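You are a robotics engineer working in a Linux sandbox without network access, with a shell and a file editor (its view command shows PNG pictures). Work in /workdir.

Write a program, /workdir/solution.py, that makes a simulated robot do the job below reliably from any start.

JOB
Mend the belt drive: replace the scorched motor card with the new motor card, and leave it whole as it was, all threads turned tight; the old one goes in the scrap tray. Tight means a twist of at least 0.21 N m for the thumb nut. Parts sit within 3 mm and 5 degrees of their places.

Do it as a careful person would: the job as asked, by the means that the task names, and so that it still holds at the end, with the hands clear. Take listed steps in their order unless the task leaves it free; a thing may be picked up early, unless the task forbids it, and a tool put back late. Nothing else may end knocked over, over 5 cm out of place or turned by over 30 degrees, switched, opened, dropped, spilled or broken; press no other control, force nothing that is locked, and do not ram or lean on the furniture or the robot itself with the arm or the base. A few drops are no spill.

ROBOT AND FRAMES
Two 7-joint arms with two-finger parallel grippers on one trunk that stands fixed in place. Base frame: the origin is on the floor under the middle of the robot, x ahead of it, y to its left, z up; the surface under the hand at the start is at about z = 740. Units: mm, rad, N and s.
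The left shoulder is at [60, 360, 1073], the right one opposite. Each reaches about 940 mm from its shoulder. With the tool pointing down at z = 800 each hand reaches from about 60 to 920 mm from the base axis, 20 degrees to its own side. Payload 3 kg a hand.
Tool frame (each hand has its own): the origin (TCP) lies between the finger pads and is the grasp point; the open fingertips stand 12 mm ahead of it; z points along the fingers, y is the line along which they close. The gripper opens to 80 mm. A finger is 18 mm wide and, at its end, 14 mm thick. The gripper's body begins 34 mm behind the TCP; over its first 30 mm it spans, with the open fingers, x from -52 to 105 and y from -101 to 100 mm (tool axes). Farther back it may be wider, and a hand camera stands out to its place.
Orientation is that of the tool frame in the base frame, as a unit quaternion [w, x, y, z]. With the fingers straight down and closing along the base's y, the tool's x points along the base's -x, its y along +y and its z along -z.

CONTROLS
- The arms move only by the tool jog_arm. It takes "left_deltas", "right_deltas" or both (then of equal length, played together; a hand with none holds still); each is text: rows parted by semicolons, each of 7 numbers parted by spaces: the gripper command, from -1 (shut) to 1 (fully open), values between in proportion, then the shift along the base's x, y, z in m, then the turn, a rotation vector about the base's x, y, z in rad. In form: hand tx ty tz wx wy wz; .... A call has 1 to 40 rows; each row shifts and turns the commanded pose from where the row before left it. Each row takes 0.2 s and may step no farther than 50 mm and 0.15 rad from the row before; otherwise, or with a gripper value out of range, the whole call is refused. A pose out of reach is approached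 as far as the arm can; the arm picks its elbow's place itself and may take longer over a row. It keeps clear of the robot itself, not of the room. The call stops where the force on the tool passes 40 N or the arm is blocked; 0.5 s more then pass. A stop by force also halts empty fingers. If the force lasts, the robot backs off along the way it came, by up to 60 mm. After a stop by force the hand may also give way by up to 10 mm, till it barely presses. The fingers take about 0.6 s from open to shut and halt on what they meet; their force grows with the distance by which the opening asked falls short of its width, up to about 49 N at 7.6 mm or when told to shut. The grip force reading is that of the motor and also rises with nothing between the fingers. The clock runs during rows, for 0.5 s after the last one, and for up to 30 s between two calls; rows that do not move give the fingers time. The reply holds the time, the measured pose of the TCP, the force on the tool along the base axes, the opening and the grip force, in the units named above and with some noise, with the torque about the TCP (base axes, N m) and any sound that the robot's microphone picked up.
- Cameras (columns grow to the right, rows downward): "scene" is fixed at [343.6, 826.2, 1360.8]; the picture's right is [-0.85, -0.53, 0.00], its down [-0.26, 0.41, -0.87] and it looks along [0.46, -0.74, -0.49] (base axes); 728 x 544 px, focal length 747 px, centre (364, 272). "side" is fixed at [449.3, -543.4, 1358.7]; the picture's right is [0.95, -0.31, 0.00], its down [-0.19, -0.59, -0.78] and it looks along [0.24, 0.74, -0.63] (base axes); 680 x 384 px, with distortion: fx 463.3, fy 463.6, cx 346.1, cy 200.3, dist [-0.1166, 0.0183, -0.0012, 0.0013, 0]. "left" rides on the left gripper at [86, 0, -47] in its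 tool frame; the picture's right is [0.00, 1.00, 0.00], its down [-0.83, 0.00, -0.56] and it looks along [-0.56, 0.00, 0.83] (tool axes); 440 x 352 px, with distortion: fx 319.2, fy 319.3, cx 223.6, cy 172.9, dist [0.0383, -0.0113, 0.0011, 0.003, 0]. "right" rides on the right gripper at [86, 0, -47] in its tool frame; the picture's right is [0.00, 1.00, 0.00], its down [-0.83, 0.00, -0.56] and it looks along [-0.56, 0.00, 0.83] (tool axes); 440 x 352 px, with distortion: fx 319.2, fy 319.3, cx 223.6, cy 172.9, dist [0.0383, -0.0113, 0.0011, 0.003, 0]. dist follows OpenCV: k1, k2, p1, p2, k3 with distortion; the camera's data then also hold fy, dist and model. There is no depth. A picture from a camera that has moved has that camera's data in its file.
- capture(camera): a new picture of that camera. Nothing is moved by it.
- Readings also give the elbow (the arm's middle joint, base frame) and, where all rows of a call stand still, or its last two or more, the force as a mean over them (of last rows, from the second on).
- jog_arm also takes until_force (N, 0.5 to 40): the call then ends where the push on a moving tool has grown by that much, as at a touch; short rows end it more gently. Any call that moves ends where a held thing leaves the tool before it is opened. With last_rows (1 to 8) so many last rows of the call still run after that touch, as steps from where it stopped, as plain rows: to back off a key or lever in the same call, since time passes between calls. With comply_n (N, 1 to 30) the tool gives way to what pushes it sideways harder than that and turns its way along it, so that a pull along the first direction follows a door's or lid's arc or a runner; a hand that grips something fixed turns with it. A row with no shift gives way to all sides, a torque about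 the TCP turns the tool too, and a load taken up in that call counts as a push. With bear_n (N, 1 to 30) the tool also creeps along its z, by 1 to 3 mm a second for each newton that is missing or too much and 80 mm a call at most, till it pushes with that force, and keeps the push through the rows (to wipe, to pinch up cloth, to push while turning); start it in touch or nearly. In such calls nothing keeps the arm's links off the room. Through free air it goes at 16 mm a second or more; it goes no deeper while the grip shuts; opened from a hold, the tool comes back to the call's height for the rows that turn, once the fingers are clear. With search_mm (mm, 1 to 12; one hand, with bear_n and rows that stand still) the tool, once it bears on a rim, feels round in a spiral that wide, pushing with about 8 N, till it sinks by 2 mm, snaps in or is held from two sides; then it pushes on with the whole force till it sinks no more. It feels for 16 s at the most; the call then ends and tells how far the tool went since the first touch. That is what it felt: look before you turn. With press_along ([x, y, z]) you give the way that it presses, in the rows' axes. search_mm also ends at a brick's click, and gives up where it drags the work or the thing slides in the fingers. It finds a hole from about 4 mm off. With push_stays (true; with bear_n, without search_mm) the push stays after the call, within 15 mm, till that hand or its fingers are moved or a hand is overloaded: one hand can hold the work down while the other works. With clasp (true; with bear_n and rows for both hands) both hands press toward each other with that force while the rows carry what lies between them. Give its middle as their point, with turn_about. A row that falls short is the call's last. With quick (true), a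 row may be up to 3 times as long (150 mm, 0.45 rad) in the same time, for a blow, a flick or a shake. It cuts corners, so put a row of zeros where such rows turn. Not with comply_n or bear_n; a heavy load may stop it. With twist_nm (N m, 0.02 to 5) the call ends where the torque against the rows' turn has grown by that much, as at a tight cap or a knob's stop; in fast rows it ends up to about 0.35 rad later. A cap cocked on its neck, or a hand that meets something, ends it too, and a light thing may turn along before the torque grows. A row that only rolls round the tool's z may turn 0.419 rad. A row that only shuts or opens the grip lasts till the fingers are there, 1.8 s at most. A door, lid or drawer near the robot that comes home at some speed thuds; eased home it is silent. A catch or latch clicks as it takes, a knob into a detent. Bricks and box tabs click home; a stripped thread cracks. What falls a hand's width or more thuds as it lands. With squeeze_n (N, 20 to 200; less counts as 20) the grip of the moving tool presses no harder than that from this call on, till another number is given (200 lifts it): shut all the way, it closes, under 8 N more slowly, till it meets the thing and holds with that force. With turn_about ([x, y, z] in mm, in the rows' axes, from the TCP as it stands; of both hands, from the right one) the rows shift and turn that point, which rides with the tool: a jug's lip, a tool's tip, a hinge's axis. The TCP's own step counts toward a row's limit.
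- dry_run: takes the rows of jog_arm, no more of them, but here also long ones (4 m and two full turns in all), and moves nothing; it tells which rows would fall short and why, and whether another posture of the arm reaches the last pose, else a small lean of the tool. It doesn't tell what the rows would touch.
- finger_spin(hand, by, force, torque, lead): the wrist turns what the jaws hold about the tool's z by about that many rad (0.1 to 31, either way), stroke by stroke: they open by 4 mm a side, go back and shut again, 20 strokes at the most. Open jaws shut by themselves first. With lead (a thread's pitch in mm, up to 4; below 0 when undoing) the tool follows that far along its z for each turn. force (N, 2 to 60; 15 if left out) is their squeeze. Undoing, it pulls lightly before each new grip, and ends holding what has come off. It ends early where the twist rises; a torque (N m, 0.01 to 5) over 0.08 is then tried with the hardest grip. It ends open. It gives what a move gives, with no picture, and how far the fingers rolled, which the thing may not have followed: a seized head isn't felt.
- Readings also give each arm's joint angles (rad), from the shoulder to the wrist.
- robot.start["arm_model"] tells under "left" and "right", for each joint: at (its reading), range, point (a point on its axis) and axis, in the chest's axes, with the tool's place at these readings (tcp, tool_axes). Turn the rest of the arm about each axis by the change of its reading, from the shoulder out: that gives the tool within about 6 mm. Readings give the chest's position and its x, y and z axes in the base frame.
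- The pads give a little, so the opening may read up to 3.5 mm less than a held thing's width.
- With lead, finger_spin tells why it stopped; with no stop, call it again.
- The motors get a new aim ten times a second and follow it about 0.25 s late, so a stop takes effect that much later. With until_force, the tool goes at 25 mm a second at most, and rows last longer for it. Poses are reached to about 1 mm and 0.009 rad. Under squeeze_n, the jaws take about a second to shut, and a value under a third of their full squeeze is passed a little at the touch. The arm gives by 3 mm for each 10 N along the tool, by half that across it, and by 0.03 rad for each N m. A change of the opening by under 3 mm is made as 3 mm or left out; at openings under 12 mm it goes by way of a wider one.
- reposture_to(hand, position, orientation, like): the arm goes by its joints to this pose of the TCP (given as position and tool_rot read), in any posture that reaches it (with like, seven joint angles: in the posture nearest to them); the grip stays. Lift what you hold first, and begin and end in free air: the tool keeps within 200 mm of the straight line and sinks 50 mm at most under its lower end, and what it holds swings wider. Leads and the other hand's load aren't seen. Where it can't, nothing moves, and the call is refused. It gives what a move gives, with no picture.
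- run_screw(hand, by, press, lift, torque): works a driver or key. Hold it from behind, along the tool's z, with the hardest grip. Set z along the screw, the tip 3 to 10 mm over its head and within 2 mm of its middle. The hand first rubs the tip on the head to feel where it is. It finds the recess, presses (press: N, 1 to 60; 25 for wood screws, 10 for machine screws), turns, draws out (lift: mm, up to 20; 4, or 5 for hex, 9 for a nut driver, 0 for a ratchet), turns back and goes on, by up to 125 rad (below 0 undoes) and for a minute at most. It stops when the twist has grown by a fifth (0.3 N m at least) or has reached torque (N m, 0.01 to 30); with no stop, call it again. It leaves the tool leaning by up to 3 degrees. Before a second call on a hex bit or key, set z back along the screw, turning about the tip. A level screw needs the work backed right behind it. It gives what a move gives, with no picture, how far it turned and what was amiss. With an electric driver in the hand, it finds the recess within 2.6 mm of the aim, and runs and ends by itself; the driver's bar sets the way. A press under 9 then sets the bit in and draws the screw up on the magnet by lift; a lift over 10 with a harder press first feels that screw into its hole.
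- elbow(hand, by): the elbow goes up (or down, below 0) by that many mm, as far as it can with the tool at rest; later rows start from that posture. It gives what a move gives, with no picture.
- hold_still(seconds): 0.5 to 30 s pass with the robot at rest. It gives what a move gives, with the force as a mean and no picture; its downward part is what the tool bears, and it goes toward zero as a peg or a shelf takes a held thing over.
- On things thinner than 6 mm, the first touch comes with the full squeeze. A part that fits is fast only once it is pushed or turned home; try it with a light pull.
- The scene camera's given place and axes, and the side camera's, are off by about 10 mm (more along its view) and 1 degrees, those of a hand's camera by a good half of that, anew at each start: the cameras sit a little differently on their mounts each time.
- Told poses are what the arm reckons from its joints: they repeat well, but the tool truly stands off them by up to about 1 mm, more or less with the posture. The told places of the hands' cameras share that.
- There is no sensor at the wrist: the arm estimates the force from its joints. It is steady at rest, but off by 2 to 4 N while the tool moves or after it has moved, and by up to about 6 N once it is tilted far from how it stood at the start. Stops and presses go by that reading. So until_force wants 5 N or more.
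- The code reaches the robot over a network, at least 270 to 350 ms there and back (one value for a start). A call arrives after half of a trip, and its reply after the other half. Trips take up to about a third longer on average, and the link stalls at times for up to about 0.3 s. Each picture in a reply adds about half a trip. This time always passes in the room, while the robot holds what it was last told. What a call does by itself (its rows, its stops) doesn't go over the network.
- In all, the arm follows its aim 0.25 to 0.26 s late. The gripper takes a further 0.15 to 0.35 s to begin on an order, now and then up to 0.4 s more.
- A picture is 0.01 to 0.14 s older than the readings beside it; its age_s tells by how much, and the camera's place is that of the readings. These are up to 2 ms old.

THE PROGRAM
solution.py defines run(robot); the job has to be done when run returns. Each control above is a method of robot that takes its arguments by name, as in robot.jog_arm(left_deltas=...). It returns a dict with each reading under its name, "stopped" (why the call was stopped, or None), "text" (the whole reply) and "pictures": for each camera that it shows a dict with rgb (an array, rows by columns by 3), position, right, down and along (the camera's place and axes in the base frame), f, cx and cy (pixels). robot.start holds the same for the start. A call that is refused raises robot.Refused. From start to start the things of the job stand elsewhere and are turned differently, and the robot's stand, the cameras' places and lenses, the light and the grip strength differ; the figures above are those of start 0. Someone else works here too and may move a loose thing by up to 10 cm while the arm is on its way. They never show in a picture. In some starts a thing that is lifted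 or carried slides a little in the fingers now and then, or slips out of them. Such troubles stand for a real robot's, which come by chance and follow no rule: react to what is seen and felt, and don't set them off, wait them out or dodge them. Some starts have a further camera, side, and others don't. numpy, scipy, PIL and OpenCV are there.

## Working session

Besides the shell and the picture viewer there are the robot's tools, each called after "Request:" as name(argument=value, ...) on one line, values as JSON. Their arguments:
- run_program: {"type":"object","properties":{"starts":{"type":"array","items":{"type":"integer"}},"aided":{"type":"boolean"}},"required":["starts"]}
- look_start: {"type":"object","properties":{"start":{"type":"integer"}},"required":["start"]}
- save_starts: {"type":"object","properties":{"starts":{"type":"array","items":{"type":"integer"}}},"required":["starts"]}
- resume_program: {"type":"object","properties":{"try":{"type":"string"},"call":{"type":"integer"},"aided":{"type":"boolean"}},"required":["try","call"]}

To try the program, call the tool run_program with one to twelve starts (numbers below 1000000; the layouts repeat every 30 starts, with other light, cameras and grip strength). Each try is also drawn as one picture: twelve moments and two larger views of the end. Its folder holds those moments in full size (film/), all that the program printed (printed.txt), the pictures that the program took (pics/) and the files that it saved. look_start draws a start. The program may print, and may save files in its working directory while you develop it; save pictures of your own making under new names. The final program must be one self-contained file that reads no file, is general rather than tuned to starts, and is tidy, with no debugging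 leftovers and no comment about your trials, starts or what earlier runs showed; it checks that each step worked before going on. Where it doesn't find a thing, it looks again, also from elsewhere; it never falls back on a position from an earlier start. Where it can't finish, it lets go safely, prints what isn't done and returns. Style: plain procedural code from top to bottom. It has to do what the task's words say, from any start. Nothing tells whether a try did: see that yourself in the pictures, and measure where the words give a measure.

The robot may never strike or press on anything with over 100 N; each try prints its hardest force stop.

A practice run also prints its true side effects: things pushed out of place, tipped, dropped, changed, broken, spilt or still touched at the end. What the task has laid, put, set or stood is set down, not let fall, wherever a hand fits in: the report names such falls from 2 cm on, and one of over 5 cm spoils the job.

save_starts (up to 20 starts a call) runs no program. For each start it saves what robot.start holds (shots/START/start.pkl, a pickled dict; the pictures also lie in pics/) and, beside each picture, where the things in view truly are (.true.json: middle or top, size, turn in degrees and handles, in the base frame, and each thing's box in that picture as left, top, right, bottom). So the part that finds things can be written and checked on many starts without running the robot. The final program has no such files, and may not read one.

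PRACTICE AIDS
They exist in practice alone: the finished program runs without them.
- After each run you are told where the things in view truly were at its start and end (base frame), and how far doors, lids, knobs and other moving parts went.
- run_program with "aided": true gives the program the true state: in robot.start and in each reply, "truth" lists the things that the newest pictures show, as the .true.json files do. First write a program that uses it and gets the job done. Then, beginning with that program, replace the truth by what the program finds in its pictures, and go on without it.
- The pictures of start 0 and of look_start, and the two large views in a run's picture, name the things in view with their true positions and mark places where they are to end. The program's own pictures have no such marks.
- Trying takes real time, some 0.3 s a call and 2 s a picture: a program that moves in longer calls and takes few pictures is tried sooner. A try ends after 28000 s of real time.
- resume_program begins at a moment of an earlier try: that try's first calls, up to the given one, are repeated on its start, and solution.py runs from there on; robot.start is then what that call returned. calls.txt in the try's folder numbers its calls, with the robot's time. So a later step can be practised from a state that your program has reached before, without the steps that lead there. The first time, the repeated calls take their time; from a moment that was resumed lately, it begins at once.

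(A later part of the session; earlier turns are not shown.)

Request:
run_program(starts=[55,56,57,58,43,44,47,49,36,48], aided=true)

```text
start 55: the program ran to its end; ended at 1467 s after 543 calls; force stops 0; side effects: none; picture: runs/022_start55/film.png
truly, at the start (base frame, mm): drive chassis middle [729.0, 76.0, 810.0], turned -55.0 degrees; drive cover middle [729.0, 76.0, 842.0], turned -55.0 degrees; motor card middle [829.0, 305.0, 781.0], turned -73.0 degrees; thumb nut middle [685.0, 139.0, 878.0], turned -55.0 degrees; thumb nut middle [773.0, 12.0, 878.0], turned -55.0 degrees; scrap top [765.0, -191.0, 744.0], turned -55.0 degrees; scrap tray middle [765.0, -191.0, 752.0], turned -55.0 degrees; card holder middle [829.0, 305.0, 752.0], turned -73.0 degrees
truly, at the end (base frame, mm): drive chassis middle [587.0, 21.0, 810.0], turned -113.0 degrees; drive cover middle [586.0, 21.0, 842.0], turned -112.0 degrees; motor card middle [587.0, 21.0, 791.0], turned -112.0 degrees; thumb nut middle [632.0, 482.0, 748.0], turned -45.0 degrees; thumb nut middle [557.0, -50.0, 878.0], turned -123.0 degrees; scorched motor card middle [779.0, -179.0, 747.0], turned -56.0 degrees; scrap top [765.0, -191.0, 744.0], turned -55.0 degrees; loupe middle [610.0, -680.0, 767.0], turned -90.0 degrees; swab tube middle [618.0, -750.0, 782.0], turned -90.0 degrees
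Setback: the fingers lost the nut.
Setback: the fingers lost the nut.
Setback: the thumb nut does not come away.
Setback: the thumb nut does not come away.
Setback: the thumb nut does not come away.
Setback: the thumb nut does not come away.
Setback: the thumb nut does not come away.
Setback: the thumb nut does not come away.
Not done: refit the thumb nut; refit the thumb nut; put the card holder back; put the drive back.
sim 1466 real 2250 calls 543 pics 114

start 56: the program ran to its end; ended at 546 s after 151 calls; force stops 0; side effects: none; picture: runs/022_start56/film.png
truly, at the start (base frame, mm): drive chassis middle [752.0, 233.0, 810.0], turned -96.0 degrees; drive cover middle [752.0, 233.0, 842.0], turned -96.0 degrees; motor card middle [913.0, 255.0, 781.0], turned -110.0 degrees; thumb nut middle [759.0, 309.0, 878.0], turned -96.0 degrees; thumb nut middle [744.0, 156.0, 878.0], turned -96.0 degrees; scrap top [809.0, -51.0, 744.0], turned 44.0 degrees; scrap tray middle [809.0, -51.0, 752.0], turned 44.0 degrees
truly, at the end (base frame, mm): drive chassis middle [681.0, 120.0, 810.0], turned -91.0 degrees; drive cover middle [681.0, 121.0, 842.0], turned -91.0 degrees; motor card middle [835.0, 296.0, 781.0], turned -110.0 degrees; thumb nut middle [693.0, 552.0, 748.0], turned -55.0 degrees; thumb nut middle [730.0, 284.0, 748.0], turned 91.0 degrees; scrap top [809.0, -51.0, 744.0], turned 44.0 degrees
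Setback: the thumb nut slipped out of the fingers.
Setback: the thumb nut cannot be taken where it lies.
Setback: the thumb nut cannot be taken where it lies.
Setback: the thumb nut cannot be taken where it lies.
Setback: the thumb nut cannot be taken where it lies.
Setback: the thumb nut cannot be taken where it lies.
Setback: the thumb nut cannot be taken where it lies.
Setback: the thumb nut cannot be taken where it lies.
Not done: take off the thumb nut; take off the cover; take off the air filter; take off the fan plate; take off the card comb; take off the card comb; put the scorched card in the tray; fit the new card; refit the card comb; refit the card comb; refit the fan plate; refit the air filter; refit the cover; refit the thumb nut; refit the thumb nut; put the card holder back; put the drive back.
sim 546 real 834 calls 151 pics 40

start 57: the program ran to its end; ended at 1164 s after 483 calls; force stops 0; side effects: none; picture: runs/022_start57/film.png
truly, at the start (base frame, mm): drive chassis middle [712.0, 152.0, 810.0], turned -81.0 degrees; drive cover middle [712.0, 152.0, 842.0], turned -81.0 degrees; motor card middle [723.0, 501.0, 781.0], turned -53.0 degrees; thumb nut middle [700.0, 228.0, 878.0], turned -81.0 degrees; thumb nut middle [723.0, 76.0, 878.0], turned -81.0 degrees; scrap top [874.0, -139.0, 744.0], turned -124.0 degrees
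truly, at the end (base frame, mm): drive chassis middle [625.0, 62.0, 810.0], turned -90.0 degrees; fan plate middle [626.0, 62.0, 842.0], turned -90.0 degrees; air filter middle [812.0, 331.0, 747.0], turned -90.0 degrees; drive cover middle [632.0, 275.0, 794.0], turned -90.0 degrees; motor card middle [723.0, 501.0, 781.0], turned -53.0 degrees; thumb nut middle [620.0, 492.0, 748.0], turned 100.0 degrees; thumb nut middle [632.0, 613.0, 748.0], turned 6.0 degrees; scrap top [874.0, -139.0, 744.0], turned -124.0 degrees; loupe middle [610.0, -630.0, 767.0], turned -90.0 degrees; swab tube middle [618.0, -700.0, 782.0], turned -90.0 degrees; air blower middle [683.0, -635.0, 801.0], turned -90.0 degrees
Setback: the left camera could not be calibrated.
Setback: the left camera could not be calibrated.
Setback: the thumb nut did not come down flat on the bench.
Setback: the thumb nut did not come down flat on the bench.
Setback: the thumb nut did not come down flat on the bench.
Setback: the thumb nut did not come down flat on the bench.
Setback: the fingers missed the thumb nut.
Setback: the thumb nut did not come down flat on the bench.
Setback: the air filter did not come down flat on the bench.
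Setback: the air filter did not come down flat on the bench.
Setback: the air filter did not come down flat on the bench.
Setback: the air filter did not come down flat on the bench.
Setback: the air filter slipped out of the fingers.
Setback: the air filter did not come down flat on the bench.
Setback: the air filter did not come down flat on the bench.
Setback: the air filter did not come down flat on the bench.
Not done: take off the air filter; take off the fan plate; take off the card comb; take off the card comb; put the scorched card in the tray; fit the new card; refit the card comb; refit the card comb; refit the fan plate; refit the air filter; refit the cover; refit the thumb nut; refit the thumb nut; put the card holder back; put the drive back.
sim 1164 real 1520 calls 483 pics 129

start 58: the program ran to its end; ended at 931 s after 284 calls; force stops 2, the hardest at 40 N; side effects: none; picture: runs/022_start58/film.png
truly, at the start (base frame, mm): drive chassis middle [738.0, 157.0, 810.0], turned -81.0 degrees; drive cover middle [738.0, 157.0, 842.0], turned -81.0 degrees; motor card middle [749.0, 441.0, 781.0], turned -84.0 degrees; thumb nut middle [725.0, 233.0, 878.0], turned -81.0 degrees; thumb nut middle [751.0, 81.0, 878.0], turned -81.0 degrees; scrap top [793.0, -94.0, 744.0], turned -59.0 degrees; scrap tray middle [793.0, -94.0, 752.0], turned -59.0 degrees; card holder middle [749.0, 441.0, 752.0], turned -84.0 degrees
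truly, at the end (base frame, mm): drive chassis middle [632.0, 79.0, 810.0], turned -90.0 degrees; drive cover middle [632.0, 79.0, 842.0], turned -90.0 degrees; motor card middle [749.0, 441.0, 781.0], turned -84.0 degrees; thumb nut middle [662.0, 212.0, 748.0], turned 93.0 degrees; thumb nut middle [631.0, 2.0, 878.0], turned -90.0 degrees; scrap top [793.0, -94.0, 744.0], turned -59.0 degrees; loupe middle [610.0, -630.0, 767.0], turned -90.0 degrees; swab tube middle [618.0, -700.0, 782.0], turned -90.0 degrees; air blower middle [683.0, -635.0, 801.0], turned -90.0 degrees
Setback: the thumb nut slipped out of the fingers.
Setback: the thumb nut cannot be taken where it lies.
Setback: the thumb nut cannot be taken where it lies.
Setback: the thumb nut cannot be taken where it lies.
Setback: the thumb nut cannot be taken where it lies.
Setback: the thumb nut cannot be taken where it lies.
Setback: the thumb nut cannot be taken where it lies.
Setback: the thumb nut cannot be taken where it lies.
Not done: take off the thumb nut; take off the thumb nut; take off the cover; take off the air filter; take off the fan plate; take off the card comb; take off the card comb; put the scorched card in the tray; fit the new card; refit the card comb; refit the card comb; refit the fan plate; refit the air filter; refit the cover; refit the thumb nut; refit the thumb nut; put the card holder back; put the drive back.
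sim 931 real 1156 calls 284 pics 79

start 43: the program ran to its end; ended at 1550 s after 605 calls; force stops 1, the hardest at 40 N; side effects: dr base on the floor; dr speed card on the floor; dr brake card on the floor; dr motor card on the floor; dr fan on the floor; dr filter on the floor; picture: runs/022_start43/film.png
truly, at the start (base frame, mm): drive chassis middle [769.0, 107.0, 810.0], turned -112.0 degrees; drive cover middle [769.0, 107.0, 842.0], turned -112.0 degrees; motor card middle [774.0, 396.0, 781.0], turned -82.0 degrees; thumb nut middle [798.0, 179.0, 878.0], turned -112.0 degrees; thumb nut middle [740.0, 36.0, 878.0], turned -112.0 degrees; scrap top [756.0, -166.0, 744.0], turned -83.0 degrees; scrap tray middle [756.0, -166.0, 752.0], turned -83.0 degrees; card holder middle [774.0, 396.0, 752.0], turned -82.0 degrees
truly, at the end (base frame, mm): drive chassis middle [480.0, -56.0, 90.0], turned 4.0 degrees; drive cover middle [512.0, -54.0, 90.0], turned -176.0 degrees; motor card middle [461.0, -58.0, 89.0], turned -174.0 degrees; thumb nut middle [632.0, 468.0, 748.0], turned -46.0 degrees; thumb nut middle [548.0, -51.0, 14.0], turned 94.0 degrees; scorched motor card middle [767.0, -163.0, 747.0], turned -84.0 degrees; scrap top [756.0, -166.0, 744.0], turned -83.0 degrees; loupe middle [610.0, -680.0, 767.0], turned -90.0 degrees; swab tube middle [618.0, -750.0, 782.0], turned -90.0 degrees
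Setback: the fingers lost the nut.
Setback: the fingers lost the nut.
Setback: the fingers caught on the nut.
Setback: the drive is not to be seen.
Setback: the drive is not to be seen.
Setback: the drive is not to be seen.
Setback: the drive is not to be seen.
Setback: the drive is not to be seen.
Not done: refit the thumb nut; refit the thumb nut; put the card holder back; put the drive back.
sim 1550 real 2225 calls 605 pics 159

start 44: the program ran to its end; ended at 1448 s after 485 calls; force stops 0; side effects: none; picture: runs/022_start44/film.png
truly, at the start (base frame, mm): drive chassis middle [756.0, 147.0, 810.0], turned -67.0 degrees; drive cover middle [756.0, 147.0, 842.0], turned -67.0 degrees; motor card middle [918.0, 299.0, 781.0], turned -115.0 degrees; thumb nut middle [726.0, 218.0, 878.0], turned -67.0 degrees; thumb nut middle [785.0, 75.0, 878.0], turned -67.0 degrees; scrap top [793.0, -229.0, 744.0], turned -57.0 degrees; scrap tray middle [793.0, -229.0, 752.0], turned -57.0 degrees
truly, at the end (base frame, mm): drive chassis middle [673.0, 19.0, 810.0], turned -90.0 degrees; card comb middle [775.0, 420.0, 749.0], turned 0.0 degrees; card comb middle [777.0, 540.0, 749.0], turned 0.0 degrees; fan plate middle [668.0, -372.0, 750.0], turned -90.0 degrees; air filter middle [669.0, 613.0, 747.0], turned -90.0 degrees; drive cover middle [680.0, 239.0, 794.0], turned -90.0 degrees; speed card middle [703.0, 18.0, 791.0], turned -90.0 degrees; motor card middle [826.0, 307.0, 763.0], turned -122.0 degrees; brake card middle [643.0, 19.0, 791.0], turned -90.0 degrees; thumb nut middle [681.0, 455.0, 748.0], turned -47.0 degrees; thumb nut middle [680.0, 528.0, 748.0], turned 73.0 degrees; scorched motor card middle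 [810.0, -217.0, 747.0], turned -57.0 degrees; scrap top [793.0, -229.0, 744.0], turned -57.0 degrees
Setback: the thumb nut slipped out of the fingers.
Setback: the thumb nut slipped out of the fingers.
Setback: the thumb nut slipped out of the fingers.
Setback: the thumb nut slipped out of the fingers.
Setback: the thumb nut slipped out of the fingers.
Setback: the air filter did not come down flat on the bench.
Setback: the air filter is no longer between the fingers.
Setback: the new card slipped out of the fingers.
Setback: the new card cannot be taken where it lies.
Setback: the new card cannot be taken where it lies.
Setback: the new card cannot be taken where it lies.
Setback: the new card cannot be taken where it lies.
Setback: the new card cannot be taken where it lies.
Setback: the new card cannot be taken where it lies.
Setback: the new card cannot be taken where it lies.
Not done: fit the new card; refit the card comb; refit the card comb; refit the fan plate; refit the air filter; refit the cover; refit the thumb nut; refit the thumb nut; put the card holder back; put the drive back.
sim 1448 real 1915 calls 485 pics 110

start 47: the program ran to its end; ended at 1702 s after 628 calls; force stops 1, the hardest at 40 N; side effects: none; picture: runs/022_start47/film.png
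truly, at the start (base frame, mm): drive chassis middle [760.0, 70.0, 810.0], turned -69.0 degrees; drive cover middle [760.0, 70.0, 842.0], turned -69.0 degrees; motor card middle [817.0, 366.0, 781.0], turned -57.0 degrees; thumb nut middle [732.0, 142.0, 878.0], turned -69.0 degrees; thumb nut middle [787.0, -2.0, 878.0], turned -69.0 degrees; scrap top [876.0, -295.0, 744.0], turned -62.0 degrees
truly, at the end (base frame, mm): drive chassis middle [701.0, 40.0, 810.0], turned -113.0 degrees; drive cover middle [701.0, 39.0, 842.0], turned -113.0 degrees; motor card middle [701.0, 40.0, 791.0], turned -113.0 degrees; thumb nut middle [731.0, 111.0, 878.0], turned -100.0 degrees; thumb nut middle [671.0, -31.0, 878.0], turned -93.0 degrees; scorched motor card middle [894.0, -287.0, 747.0], turned -60.0 degrees; scrap top [876.0, -295.0, 744.0], turned -62.0 degrees
Setback: the thumb nut slipped out of the fingers.
Setback: the fingers lost the nut.
Setback: the fingers lost the nut.
Setback: the fingers lost the nut.
Setback: the thumb nut does not come away.
Setback: the thumb nut does not come away.
Setback: the thumb nut does not come away.
Setback: the thumb nut does not come away.
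Setback: the thumb nut does not come away.
Not done: refit the thumb nut; put the card holder back; put the drive back.
sim 1702 real 2725 calls 628 pics 126

start 49: the program ran to its end; ended at 1408 s after 541 calls; force stops 0; side effects: none; picture: runs/022_start49/film.png
truly, at the start (base frame, mm): drive chassis middle [768.0, 50.0, 810.0], turned -112.0 degrees; drive cover middle [768.0, 50.0, 842.0], turned -112.0 degrees; motor card middle [730.0, 357.0, 781.0], turned -82.0 degrees; thumb nut middle [797.0, 121.0, 878.0], turned -112.0 degrees; thumb nut middle [739.0, -21.0, 878.0], turned -112.0 degrees; scrap top [790.0, -160.0, 744.0], turned 19.0 degrees; card holder middle [730.0, 357.0, 752.0], turned -82.0 degrees; scrap tray middle [790.0, -160.0, 752.0], turned 19.0 degrees
truly, at the end (base frame, mm): drive chassis middle [601.0, 31.0, 810.0], turned -109.0 degrees; drive cover middle [601.0, 32.0, 842.0], turned -110.0 degrees; motor card middle [601.0, 31.0, 791.0], turned -109.0 degrees; thumb nut middle [631.0, 324.0, 748.0], turned 44.0 degrees; thumb nut middle [576.0, -41.0, 878.0], turned -110.0 degrees; scorched motor card middle [784.0, -146.0, 747.0], turned 19.0 degrees; scrap top [790.0, -160.0, 744.0], turned 19.0 degrees
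Setback: the fingers lost the nut.
Setback: the thumb nut does not come away.
Setback: the fingers lost the nut.
Setback: the fingers lost the nut.
Setback: the thumb nut does not come away.
Setback: the thumb nut does not come away.
Setback: the thumb nut does not come away.
Setback: the thumb nut does not come away.
Not done: refit the thumb nut; refit the thumb nut; put the card holder back; put the drive back.
sim 1408 real 2058 calls 541 pics 113

start 36: the program ran to its end; ended at 2012 s after 704 calls; force stops 1, the hardest at 40 N; side effects: none; picture: runs/022_start36/film.png
truly, at the start (base frame, mm): drive chassis middle [668.0, 109.0, 810.0], turned -103.0 degrees; drive cover middle [668.0, 109.0, 842.0], turned -103.0 degrees; motor card middle [772.0, 326.0, 781.0], turned -69.0 degrees; thumb nut middle [685.0, 184.0, 878.0], turned -103.0 degrees; thumb nut middle [650.0, 34.0, 878.0], turned -103.0 degrees; scrap top [767.0, -132.0, 744.0], turned -5.0 degrees; scrap tray middle [767.0, -132.0, 752.0], turned -5.0 degrees
truly, at the end (base frame, mm): drive chassis middle [564.0, 64.0, 809.0], turned -104.0 degrees; drive cover middle [563.0, 63.0, 841.0], turned -104.0 degrees; motor card middle [565.0, 64.0, 790.0], turned -104.0 degrees; thumb nut middle [646.0, 431.0, 748.0], turned 42.0 degrees; thumb nut middle [541.0, -11.0, 876.0], turned -111.0 degrees; scorched motor card middle [768.0, -115.0, 747.0], turned -5.0 degrees; scrap top [767.0, -132.0, 744.0], turned -5.0 degrees
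Setback: the fingers lost the nut.
Setback: the fingers lost the nut.
Setback: the fingers lost the nut.
Setback: the fingers lost the nut.
Setback: the fingers lost the nut.
Setback: the fingers lost the nut.
Setback: the fingers lost the nut.
Setback: the fingers lost the nut.
Not done: refit the thumb nut; refit the thumb nut; put the card holder back; put the drive back.
sim 2012 real 3247 calls 704 pics 142

start 48: the program ran to its end; ended at 2378 s after 802 calls; force stops 4, the hardest at 40 N; side effects: none; picture: runs/022_start48/film.png
truly, at the start (base frame, mm): drive chassis middle [743.0, 113.0, 810.0], turned -68.0 degrees; drive cover middle [743.0, 113.0, 842.0], turned -68.0 degrees; motor card middle [800.0, 481.0, 781.0], turned -98.0 degrees; thumb nut middle [714.0, 184.0, 878.0], turned -68.0 degrees; thumb nut middle [772.0, 41.0, 878.0], turned -68.0 degrees; scrap top [840.0, -188.0, 744.0], turned -86.0 degrees; scrap tray middle [840.0, -188.0, 752.0], turned -86.0 degrees
truly, at the end (base frame, mm): drive chassis middle [655.0, 69.0, 810.0], turned -107.0 degrees; drive cover middle [655.0, 68.0, 842.0], turned -107.0 degrees; motor card middle [655.0, 69.0, 791.0], turned -107.0 degrees; thumb nut middle [677.0, 142.0, 878.0], turned -121.0 degrees; thumb nut middle [632.0, -5.0, 878.0], turned -109.0 degrees; scorched motor card middle [861.0, -187.0, 747.0], turned -86.0 degrees; scrap top [840.0, -188.0, 744.0], turned -86.0 degrees; loupe middle [610.0, -630.0, 767.0], turned -90.0 degrees; swab tube middle [618.0, -700.0, 782.0], turned -90.0 degrees; air blower middle [683.0, -635.0, 801.0], turned -90.0 degrees
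Setback: the left arm fell short.
Setback: the air filter is no longer between the fingers.
Setback: the air filter is no longer between the fingers.
Setback: the air filter is no longer between the fingers.
solution.py:1976: UserWarning: Gimbal lock detected. Setting third angle to zero since it is not possible to uniquely determine all angles.
  if after: after(r, *a, **k)
Setback: the air filter is no longer between the fingers.
Setback: the air filter is no longer between the fingers.
Setback: the air filter is no longer between the fingers.
Setback: the fingers lost the nut.
Setback: the fingers lost the nut.
Setback: the thumb nut does not come away.
Setback: the thumb nut does not come away.
Setback: the thumb nut does not come away.
Setback: the thumb nut does not come away.
Setback: the thumb nut does not come away.
Setback: the thumb nut does not come away.
Not done: refit the thumb nut; put the card holder back; put the drive back.
sim 2378 real 3642 calls 802 pics 166
```

```bash
cd /workdir; sed -n '/STEP 18/,/!!!!/p' runs/022_start49/log.txt | cut -c1-215
```

```text
==== STEP 18 refit_nut thumb nut t=849 call=359
#360 853/1167 r go<travel<find_part [551.7, -202.5, 935.8] y18 l10 e 0.2 0.2 0.4|0.4 -0.1 0.0 F 1 0 0 Tz 0.05 w 80.0 0.1 j-1 11 19 3 
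#361 PIC 82 right find_part<make_ready<refit_nut
   recognise thumb nut True (583.1 -193.1 740.0|-9.0 0.0 0.0) edge 0.82 like 0.81 share 1.00
     TRUE thumb nut [631.0, 324.0, 748.0] 44.0 0 [740.0, 757.0]
     TRUE thumb nut [584.0, -192.0, 748.0] 53.0 0 [740.0, 757.0]
#362 856/1171 r go<travel<travel [399.7, -519.8, 1099.8] y-0 l0 e -0.3 0.2 -0.2|0.0 0.2 -0.1 F 0 0 -0 Tz 0.11 w 80.0 0.1 j-21 -32 -3 -23 
#363 860/1174 l go<travel<inspect [622.1, -37.6, 974.8] y-91 l0 e -0.7 -0.1 -0.2|0.3 -0.0 0.1 F 2 -1 -3 Tz 0.05 w 79.5 0.0 j17 32 23 -48 
#364 PIC 83 left inspect<fetch<refit_nut
   recognise drive True (625.8 40.1 740.0|-91.4 0.0 0.0) edge 0.92 like 0.79 share 0.25
     TRUE drive chassis [625.0, 39.0, 810.0] -90.0 0 [740.0, 881.0]
#365 864/1179 l go<travel<reach_for [583.6, -193.5, 845.6] y-9 l0 e 0.5 -0.4 0.6|-0.2 -0.4 -0.0 F 2 0 -1 Tz 0.05 w 79.5 0.1 j41 55 8 41 
#366 PIC 84 left reach_for<pick<fetch
   recognise thumb nut True (583.3 -191.6 740.0|-3.3 0.0 0.0) edge 0.79 like 0.68 share 1.00
     TRUE thumb nut [631.0, 324.0, 748.0] 44.0 0 [740.0, 757.0]
     TRUE thumb nut [584.0, -192.0, 748.0] 53.0 0 [740.0, 757.0]
#367 867/1182 l go<descend<reach_for [582.8, -191.6, 814.7] y-4 l0 e -0.5 0.0 -0.3|0.2 0.1 -0.2 F 1 0 -1 Tz 0.21 w 41.5 0.1 j42 58 7 46 
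#368 868/1183 l go<settle<descend [583.4, -190.8, 776.7] y-3 l0 e 0.1 0.8 -0.3|-0.3 0.0 0.3 F 0 -0 0 Tz 0.09 w 41.5 0.0 j42 61 7 47 
#369 869/1184 l go<settle<descend [584.1, -191.8, 777.7] y-4 l0 e 0.8 -0.2 0.7|0.2 0.1 -0.2 F 1 -0 -1 Tz -0.01 w 41.5 0.1 j42 62 7 46 
#370 870/1185 l go<settle<descend [582.4, -192.1, 776.1] y-3 l0 e -0.9 -0.5 -0.9|-0.3 0.0 -0.1 F 0 -1 0 Tz 0.04 w 41.5 0.0 j42 62 7 46 
#371 872/1187 l go<settle<descend [583.8, -191.1, 778.0] y-3 l0 e 0.5 0.5 1.0|0.2 0.1 0.3 F 1 -1 -1 Tz 0.09 w 41.5 0.0 j42 62 7 47 
#372 876/1190 l feel<sink<descend [583.6, -190.8, 754.2] y-3 l0 e -0.2 0.3 -0.8|0.0 0.0 -0.0 F 1 -1 -0 Tz 0.14 w 41.5 0.0 j42 65 6 47 
   close-up thumb nut 0.68 1.00
#373 878/1192 l set_jaws<grasp<pick [583.6, -190.8, 754.4] y-3 l0 e 0.0 0.0 0.2|0.0 0.0 0.0 F 0 -0 -1 Tz 0.1 w 27.3 42.2 j42 65 6 47 
   took thumb nut (583.3 -191.6 740.0|-3.3 0.0 0.0) [ 0.28  0.   -0.6   0.   -0.12  0.  ]
#374 880/1195 l feel<lift<pick [583.5, -190.6, 764.0] y-3 l0 e -0.1 0.2 -0.4|0.0 0.0 -0.0 F 0 -1 -3 Tz 0.1 w 27.3 41.9 j42 63 6 47 
#375 882/1199 l go<lift<pick [583.8, -191.2, 935.1] y-3 l0 e 0.3 -0.6 0.1|0.0 0.1 0.0 F 1 -0 -3 Tz 0.1 w 27.3 41.8 j42 48 7 46 
#376 PIC 85 left measure_grasp<pick<fetch
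   grasp thumb nut [ 0.28  0.   -0.6   0.   -0.12  0.  ] ['0.30', '0.25', '0.14', '0.14'] (583.5 -191.1 920.7|-3.0 0.1 0.2)
     TRUE thumb nut [631.0, 324.0, 748.0] 44.0 0 [740.0, 757.0]
     TRUE thumb nut [584.0, -191.0, 930.0] 52.0 0 [921.0, 938.0]
#377 886/1206 l go<travel<lower [623.8, -37.1, 935.6] y-91 l0 e -0.1 0.0 0.6|-0.2 0.2 0.2 F 1 -1 -2 Tz 0.24 w 27.3 42.0 j15 35 24 -47 
#378 PIC 86 left measure_grasp<lower<refit_nut
   grasp thumb nut [ 0.28  0.   -0.6   0.   -0.12  0.  ] ['0.20', '0.20', '0.12', '0.12'] (623.7 -36.9 921.2|-91.2 -0.2 -0.2)
     TRUE thumb nut [631.0, 324.0, 748.0] 44.0 0 [740.0, 757.0]
     TRUE thumb nut [624.0, -37.0, 930.0] -36.0 0 [921.0, 938.0]
#379 888/1210 l go<settle<lower [623.4, -37.2, 898.8] y-92 l0 e -0.5 -0.1 -0.6|-0.0 -0.2 -0.2 F 2 0 -1 Tz 0.09 w 27.3 42.4 j16 38 23 -46 
#380 890/1213 l go<settle<lower [624.3, -36.9, 899.4] y-92 l0 e 0.4 0.2 0.0|-0.1 -0.2 -0.2 F 1 -2 -2 Tz 0.02 w 27.3 41.4 j16 38 23 -46 
#381 892/1218 l feel<sink<lower [624.3, -37.9, 890.6] y-92 l0 e 0.0 -1.0 2.2|0.0 0.0 -0.2 F 1 -1 -0 Tz 0.23 w 27.3 41.5 j16 39 23 -46 ['stopped in row 8 (left hand): FORCE, as far along as th']
#382 895/1226 l stroke<refit_nut [624.2, -37.6, 890.3] y-240 l0 e -0.1 0.3 -0.3|-0.3 -0.1 -0.1 F 3 -4 -2 Tz 0.08 w 27.3 42.0 j-2 48 47 -183 
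#383 899/1232 l wind_back<tighten_nut<refit_nut [624.1, -36.6, 890.2] y48 l1 e -0.1 1.0 -0.1|-0.3 -0.2 1.0 F 1 -1 -1 Tz 0.04 w 42.3 0.1 j38 36 -3 82 
#384 904/1247 l stroke<tighten_nut<refit_nut [624.0, -38.2, 889.8] y-251 l0 e -0.1 -1.6 -0.4|0.2 0.1 -0.9 F -1 -6 -1 Tz 0.13 w 27.0 19.2 j-2 48 47 -194 
#385 908/1254 l wind_back<tighten_nut<refit_nut [624.5, -37.0, 890.8] y48 l1 e 0.5 1.2 1.0|0.3 0.1 0.8 F 1 -1 -2 Tz 0.15 w 41.8 0.1 j39 37 -4 81 
#386 913/1268 l stroke<tighten_nut<refit_nut [623.3, -37.0, 889.5] y-251 l0 e -1.2 0.0 -1.3|-0.0 -0.3 -0.5 F -2 -3 -1 Tz 0.06 w 26.7 20.6 j-2 48 47 -194 
#387 917/1273 l wind_back<tighten_nut<refit_nut [624.4, -36.2, 890.6] y48 l0 e 1.1 0.8 1.1|-0.2 -0.1 0.8 F 1 -2 -2 Tz 0.04 w 41.8 0.1 j39 36 -5 81 
#388 922/1285 l stroke<tighten_nut<refit_nut [623.4, -36.8, 888.5] y-251 l0 e -1.0 -0.6 -1.0|-0.1 0.3 -1.2 F -1 0 -1 Tz 0.09 w 27.0 19.9 j-2 48 47 -195 
#389 926/1290 l wind_back<tighten_nut<refit_nut [624.7, -36.6, 889.2] y48 l0 e 1.3 0.2 0.7|0.0 0.0 0.8 F 0 -0 -1 Tz 0.03 w 41.8 0.1 j39 37 -5 81 
#390 931/1303 l stroke<tighten_nut<refit_nut [623.2, -36.8, 888.9] y-250 l0 e -1.5 -0.2 -0.3|0.3 -0.0 -0.5 F -1 -1 -0 Tz 0.05 w 26.7 20.7 j-2 48 47 -193 
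#391 935/1309 l wind_back<tighten_nut<refit_nut [624.1, -37.4, 889.7] y47 l0 e 0.9 -0.6 0.8|-0.4 -0.0 0.2 F 2 -1 -0 Tz 0.0 w 41.8 0.1 j38 36 -3 81 
#392 940/1325 l stroke<tighten_nut<refit_nut [623.2, -37.4, 887.4] y-251 l0 e -0.9 0.0 -0.5|0.2 0.1 -0.3 F -3 -1 -1 Tz 0.05 w 27.0 19.6 j-2 48 47 -194 
#393 944/1331 l wind_back<tighten_nut<refit_nut [624.4, -36.4, 887.7] y48 l0 e 1.2 1.0 0.3|-0.2 0.3 0.7 F -1 -0 -0 Tz 0.0 w 41.8 0.0 j39 37 -4 81 
#394 949/1349 l stroke<tighten_nut<refit_nut [622.9, -37.0, 887.0] y-251 l0 e -1.5 -0.6 -0.7|0.3 0.1 -0.8 F -1 -3 -1 Tz 0.07 w 26.7 20.3 j-2 48 47 -194 
#395 953/1355 l wind_back<tighten_nut<refit_nut [625.0, -36.8, 887.8] y48 l0 e 2.1 0.2 0.8|-0.1 0.4 0.9 F 1 -1 -1 Tz 0.14 w 41.8 0.0 j39 37 -4 81 
#396 959/1373 l stroke<tighten_nut<refit_nut [622.8, -37.5, 886.5] y-251 l0 e -1.1 -0.7 0.1|-0.2 -0.0 -0.7 F -1 -4 -2 Tz -0.06 w 27.5 20.1 j-3 49 48 -193 
#397 962/1378 l wind_back<tighten_nut<refit_nut [622.6, -37.3, 886.1] y47 l0 e -0.2 0.2 -0.4|0.1 -0.1 0.3 F 1 -0 -1 Tz 0.01 w 41.5 0.1 j38 36 -4 80 
#398 968/1391 l stroke<tighten_nut<refit_nut [622.1, -39.8, 886.9] y-252 l0 e -1.8 -2.5 0.8|0.1 0.1 -0.5 F -4 -6 1 Tz 0.15 w 27.5 20.6 j-2 49 47 -194 
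#399 971/1396 l wind_back<twist_tight<tighten_nut [624.9, -36.4, 886.0] y-72 l0 e 2.8 3.4 -0.9|-0.3 -0.1 0.8 F 0 -0 -1 Tz 0.2 w 42.3 0.0 j21 38 17 -29 
#400 977/1412 l stroke<twist_tight<tighten_nut [623.5, -37.0, 885.2] y-131 l0 e -0.4 -0.6 0.2|0.2 -0.2 0.5 F -0 1 -1 Tz 0.55 w 26.7 42.2 j13 40 27 -83 
#401 980/1416 l wind_back<tighten_nut<refit_nut [624.0, -37.6, 886.1] y55 l0 e 0.5 -0.6 0.9|0.1 0.2 -0.8 F 1 -1 -1 Tz 0.03 w 41.8 0.0 j40 37 -6 88 
#402 986/1430 l stroke<tighten_nut<refit_nut [620.1, -41.8, 885.1] y-244 l0 e -3.9 -4.2 0.1|-0.2 -0.1 -0.7 F -4 -9 -1 Tz -0.12 w 27.5 19.0 j-1 48 46 -186 
#403 989/1435 l wind_back<twist_tight<tighten_nut [624.0, -36.5, 884.6] y-71 l1 e 3.9 5.3 -0.5|-0.4 0.2 0.8 F 0 -1 -2 Tz 0.0 w 42.3 0.0 j21 38 17 -29 
#404 994/1447 l stroke<twist_tight<tighten_nut [619.9, -39.2, 883.7] y-94 l0 e -4.1 -2.7 -0.9|0.2 -0.1 37.1 F 2 1 -1 Tz -0.31 w 27.0 41.7 j18 39 20 -49 ['stopped in row 12 (left hand): the torque grew by the amount 
#405 996/1452 l stroke<twist_tight<tighten_nut [620.0, -39.1, 883.8] y-100 l0 e 0.1 0.1 0.1|-0.0 -0.0 1.0 F 1 -2 -1 Tz 0.27 w 26.7 41.5 j17 39 21 -54 
#406 997/1456 l set_jaws<twist_tight<tighten_nut [620.0, -39.1, 883.8] y-100 l0 e 0.0 0.0 0.0|0.0 0.0 -0.1 F 0 -1 -1 Tz 0.1 w 41.8 0.0 j17 39 21 -55 
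#407 1003/1470 l stroke<twist_tight<tighten_nut [624.5, -39.0, 884.6] y-160 l0 e 0.6 -2.2 -0.4|-0.1 -0.2 0.0 F 5 -6 -1 Tz 0.1 w 26.7 41.3 j9 42 32 -110 
#408 1007/1476 l wind_back<tighten_nut<refit_nut [624.1, -36.2, 885.3] y54 l1 e -0.4 2.8 0.7|-0.0 -0.3 0.3 F 1 -1 -1 Tz 0.13 w 41.8 0.0 j41 37 -6 87 
#409 1014/1493 l stroke<tighten_nut<refit_nut [619.4, -55.6, 892.8] y-245 l1 e -4.7 -19.4 7.5|-1.4 -0.3 -1.2 F 3 -13 -4 Tz 0.17 w 4.9 1.9 j-0 48 46 -188 ['stopped in row 15 (left hand): the held thing left the tool;
!!!! Setback: the fingers lost the nut.
```

```bash
cd /workdir && sed -n '/^def wind_back/,/^def park/p' dev/src_bak3/*_job.py; sed -n '/STEP 18/,/STEP 19/p' runs/017_start52/log.txt | cut -c1-200 | tail -28
```

```text
def wind_back(hand, nut, to_angle):
    """Opens the fingers round the nut and rolls the wrist to that angle."""
    here = pose_of(hand)
    steps = [(nut['opening'], here)] + roll_steps(here, nut['opening'], to_angle - wrist_angle(hand))
    if send(hand, steps):
        raise Setback('the fingers caught on the nut')


def stroke(hand, nut, angle, squeeze, **options):
    """Shuts the fingers on the nut and turns it, following the thread."""
    here = pose_of(hand)
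    steps = [(0, here)] + roll_steps(here, 0, angle, THREAD_PITCH * angle / 360, options.pop('most', 23))
    stopped = send(hand, steps, squeeze_n=squeeze, **options)
    if abs(reading(hand, 'width') - nut['width']) > 3:
        raise Setback('the fingers lost the nut')
    return stopped


def undo_nut(hand, nut, grip):
    """Turns the nut until a light pull takes it off its stud."""
    T = reach_for(hand, nut, grip)
    for count in range(1, 14):
        wind_back(hand, nut, WRIST_MIDDLE - STROKE / 2)
        stroke(hand, nut, STROKE, 200)
        if count >= 8:
            before = pose_of(hand)
            if not feel(hand, 12, 8):
                held[hand] = dict(thing=nut, grip=grip, slide=np.zeros(6), grasp=inv(grip))
                return rest_on(nut, None)
            go(hand, before)
    raise Setback('the thumb nut does not come off')


def tighten_nut(hand, nut):
    """Runs the nut down in a grip too light to harm the thread, then turns it against the twist."""
    for count in range(1, 14):
        wind_back(hand, nut, WRIST_MIDDLE + STROKE / 2)
        if count <= 8:
            stroke(hand, nut, -STROKE, 20)
        elif stroke(hand, nut, -60, 200, most=3, twist_nm=0.3):
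            stroke(hand, nut, -6, 200, most=2)
            return
    raise Setback('the thumb nut does not come tight')


def park(thing):
#446 1026/2103 l wind_back<tighten_nut<refit_nut [679.3, 104.6, 887.7] y72 l2 e 0.4 1.1 0.0|0.1 -0.2 0.9 F -1 3 -2 Tz 0.01 w 41.5 0.2 j52 39 -33 80 
#447 1032/2120 l stroke<tighten_nut<refit_nut [678.9, 103.2, 886.9] y-227 l1 e -0.4 -1.4 0.0|-0.1 0.0 -0.8 F -1 2 0 Tz -0.04 w 27.6 20.7 j6 35 19 -194 
#448 1036/2128 l wind_back<tighten_nut<refit_nut [680.0, 104.6, 887.2] y72 l1 e 1.1 1.4 0.3|-0.2 0.1 0.6 F -0 0 0 Tz 0.0 w 41.6 0.0 j52 39 -34 80 
#449 1041/2143 l stroke<tighten_nut<refit_nut [678.5, 103.7, 886.5] y-228 l1 e -1.5 -0.9 0.1|0.1 -0.1 -1.1 F -3 1 2 Tz -0.09 w 27.7 20.6 j5 35 20 -195 
#450 1045/2150 l wind_back<tighten_nut<refit_nut [679.8, 103.7, 885.6] y72 l1 e 1.3 0.0 -0.9|0.1 0.0 1.0 F -1 1 -2 Tz -0.04 w 41.6 0.1 j52 39 -34 80 
#451 1050/2168 l stroke<tighten_nut<refit_nut [678.5, 103.3, 885.6] y-227 l2 e -1.3 -0.4 0.8|0.0 0.0 -0.5 F -1 1 0 Tz -0.04 w 27.7 17.1 j6 35 20 -193 
#452 1054/2176 l wind_back<tighten_nut<refit_nut [679.9, 104.5, 885.0] y72 l1 e 1.4 1.2 -0.6|-0.1 -0.1 0.8 F -1 1 -1 Tz 0.04 w 41.8 0.0 j51 39 -33 80 
#453 1059/2195 l stroke<tighten_nut<refit_nut [679.8, 102.3, 884.9] y-227 l1 e -0.1 -2.2 0.7|-0.1 0.1 -1.0 F 2 -2 0 Tz 0.11 w 26.9 18.4 j5 36 20 -194 
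#454 1064/2207 l wind_back<tighten_nut<refit_nut [680.2, 103.6, 884.6] y72 l1 e 0.4 1.3 -0.3|-0.0 -0.3 0.9 F -1 1 -1 Tz 0.11 w 41.9 0.0 j51 39 -32 81 
#455 1069/2232 l stroke<tighten_nut<refit_nut [678.5, 103.9, 883.8] y-227 l1 e -1.7 0.3 0.0|-0.1 0.3 -0.7 F -2 0 -3 Tz -0.08 w 26.9 20.8 j4 36 21 -194 
#456 1073/2244 l wind_back<tighten_nut<refit_nut [680.1, 103.7, 883.8] y71 l1 e 1.6 -0.2 0.0|-0.4 -0.3 0.5 F 1 0 2 Tz -0.05 w 41.9 0.1 j51 39 -33 79 
#457 1079/2268 l stroke<tighten_nut<refit_nut [679.1, 102.9, 882.9] y-227 l1 e -1.0 -0.8 -0.1|-0.2 0.3 -0.5 F -0 -1 1 Tz 0.07 w 27.6 19.9 j5 36 21 -195 
#458 1083/2277 l wind_back<tighten_nut<refit_nut [680.3, 104.0, 882.2] y72 l1 e 1.2 1.1 -0.7|0.1 -0.3 0.8 F -2 2 1 Tz 0.08 w 41.8 0.6 j51 39 -33 80 
#459 1088/2293 l stroke<tighten_nut<refit_nut [678.6, 101.2, 882.5] y-227 l1 e -1.7 -2.8 1.1|-0.6 -0.1 -0.8 F -4 -4 3 Tz 0.1 w 27.4 18.5 j3 36 23 -193 
#460 1092/2312 l wind_back<tighten_nut<refit_nut [680.1, 105.4, 882.3] y71 l1 e 1.5 4.2 -0.2|0.4 -0.0 0.7 F 2 5 2 Tz -0.13 w 42.2 0.0 j49 38 -30 80 
#461 1094/2319 l stroke<tighten_nut<refit_nut [678.4, 104.1, 882.6] y71 l1 e -1.7 -1.3 0.5|-0.7 -0.3 60.0 F 1 1 0 Tz 0.0 w 27.1 41.7 j49 38 -30 80 ['stopped in row 3 (left hand): the torque grew by th
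#462 1096/2327 l stroke<tighten_nut<refit_nut [679.2, 104.9, 882.6] y65 l1 e 0.8 0.8 0.0|0.2 0.0 0.3 F 1 2 -1 Tz 0.4 w 27.4 42.4 j48 38 -29 75 
#463 1098/2331 l set_jaws<refit_nut [679.1, 104.9, 882.7] y65 l1 e -0.1 0.0 0.1|-0.4 -0.2 -0.5 F -0 2 -1 Tz 0.04 w 42.2 0.1 j48 37 -29 74 
#464 1099/2334 l go<refit_nut [679.0, 104.8, 922.6] y65 l1 e -0.1 -0.1 -0.1|-0.0 0.0 -0.0 F -1 1 -1 Tz -0.1 w 42.2 0.0 j48 34 -30 75 
#465 1100/2335 l go<travel<inspect [678.6, 104.3, 930.0] y65 l1 e -0.4 -0.5 0.0|-0.0 0.0 0.0 F -2 1 0 Tz -0.11 w 42.2 0.0 j49 33 -30 76 
#466 1106/2342 l go<travel<inspect [680.1, 104.1, 974.5] y-91 l0 e 0.3 0.2 0.5|-0.4 -0.1 -0.2 F -2 2 -2 Tz 0.12 w 80.0 0.1 j26 27 -5 -70 
#467 PIC 85 left inspect<check_seated<refit_nut
   recognise drive True (679.3 179.4 740.0|-90.7 0.0 0.0) edge 0.88 like 0.80 share 0.23
     TRUE drive chassis [679.0, 179.0, 810.0] -91.0 0 [740.0, 881.0]
   seated thumb nut True [ 0.25 -0.4  -0.53  0.14 -0.35 -0.06] 0.88
     TRUE thumb nut [630.0, -36.0, 748.0] 43.0 0 [740.0, 757.0]
     TRUE thumb nut [678.0, 102.0, 878.0] -87.0 0 [870.0, 887.0]
==== STEP 19 refit_nut thumb nut t=1106 call=467
```

```bash
cd /workdir && grep -l finger_spin dev/*.py dev/src_bak*/*; grep -h "finger_spin" runs/*/calls.txt | head; grep -rh -i "spin" runs/*/printed.txt runs/*/log.txt | cut -c1-330 | head -30
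```

```text
dev/e5.py
4 69.1 s finger_spin
6 132.1 s finger_spin
8 193.7 s finger_spin
20 275.9 s finger_spin
22 339.4 s finger_spin
24 403.9 s finger_spin
26 437.8 s finger_spin
460 836.3 s finger_spin
spin {'by': -20, 'force': 20, 'lead': -1.0} t=69.1 [714.1, 251.0, 886.5] F [-0.7, 1.8, -3.5] T [-0.3, 0.02, 0.01] w 42.7 ff 0.0 stop None
spin {'by': -20, 'force': 20, 'lead': -1.0} t=132.1 [713.8, 251.2, 888.0] F [-0.1, 0.9, -2.6] T [-0.27, -0.03, -0.11] w 42.7 ff 0.0 stop None
spin {'by': -20, 'force': 20, 'lead': -1.0} t=193.7 [712.9, 251.6, 895.8] F [0.4, 0.2, -4.0] T [-0.08, 0.02, -0.19] w 27.5 ff 19.3 stop it has come off its thread and is still held
spin {'by': -20, 'force': 20, 'lead': -1.0} t=275.9 [764.5, 106.6, 886.2] F [-0.5, 1.1, -2.4] T [-0.18, 0.0, -0.09] w 42.7 ff 0.1 stop None
spin {'by': -20, 'force': 20, 'lead': -1.0} t=339.4 [764.2, 105.4, 888.0] F [-1.2, 0.1, -1.2] T [0.0, -0.07, -0.05] w 42.7 ff 0.0 stop None
spin {'by': -20, 'force': 20, 'lead': -1.0} t=403.9 [763.7, 105.7, 889.4] F [-0.6, 0.3, -2.6] T [-0.02, -0.11, 0.17] w 42.4 ff 0.0 stop None
spin {'by': -20, 'force': 20, 'lead': -1.0} t=437.8 [764.1, 105.8, 894.5] F [-0.4, -0.2, -2.1] T [-0.04, -0.02, 0.02] w 27.5 ff 18.8 stop it has come off its thread and is still held
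spin t=836.3/403 [714.6, 250.9, 885.7] e [0.2 0.3 0.1] [-0.3 -0.  -1.6] F [-0.6, 1.9, -1.7] T [-0.27, -0.05, -0.08] w 41.6 ff 0.1 j7 -0.11 ['fingers rolled: 0.035', 'strokes: 2', 'stopped: the twist at the wrist rose to the torque asked for']
```

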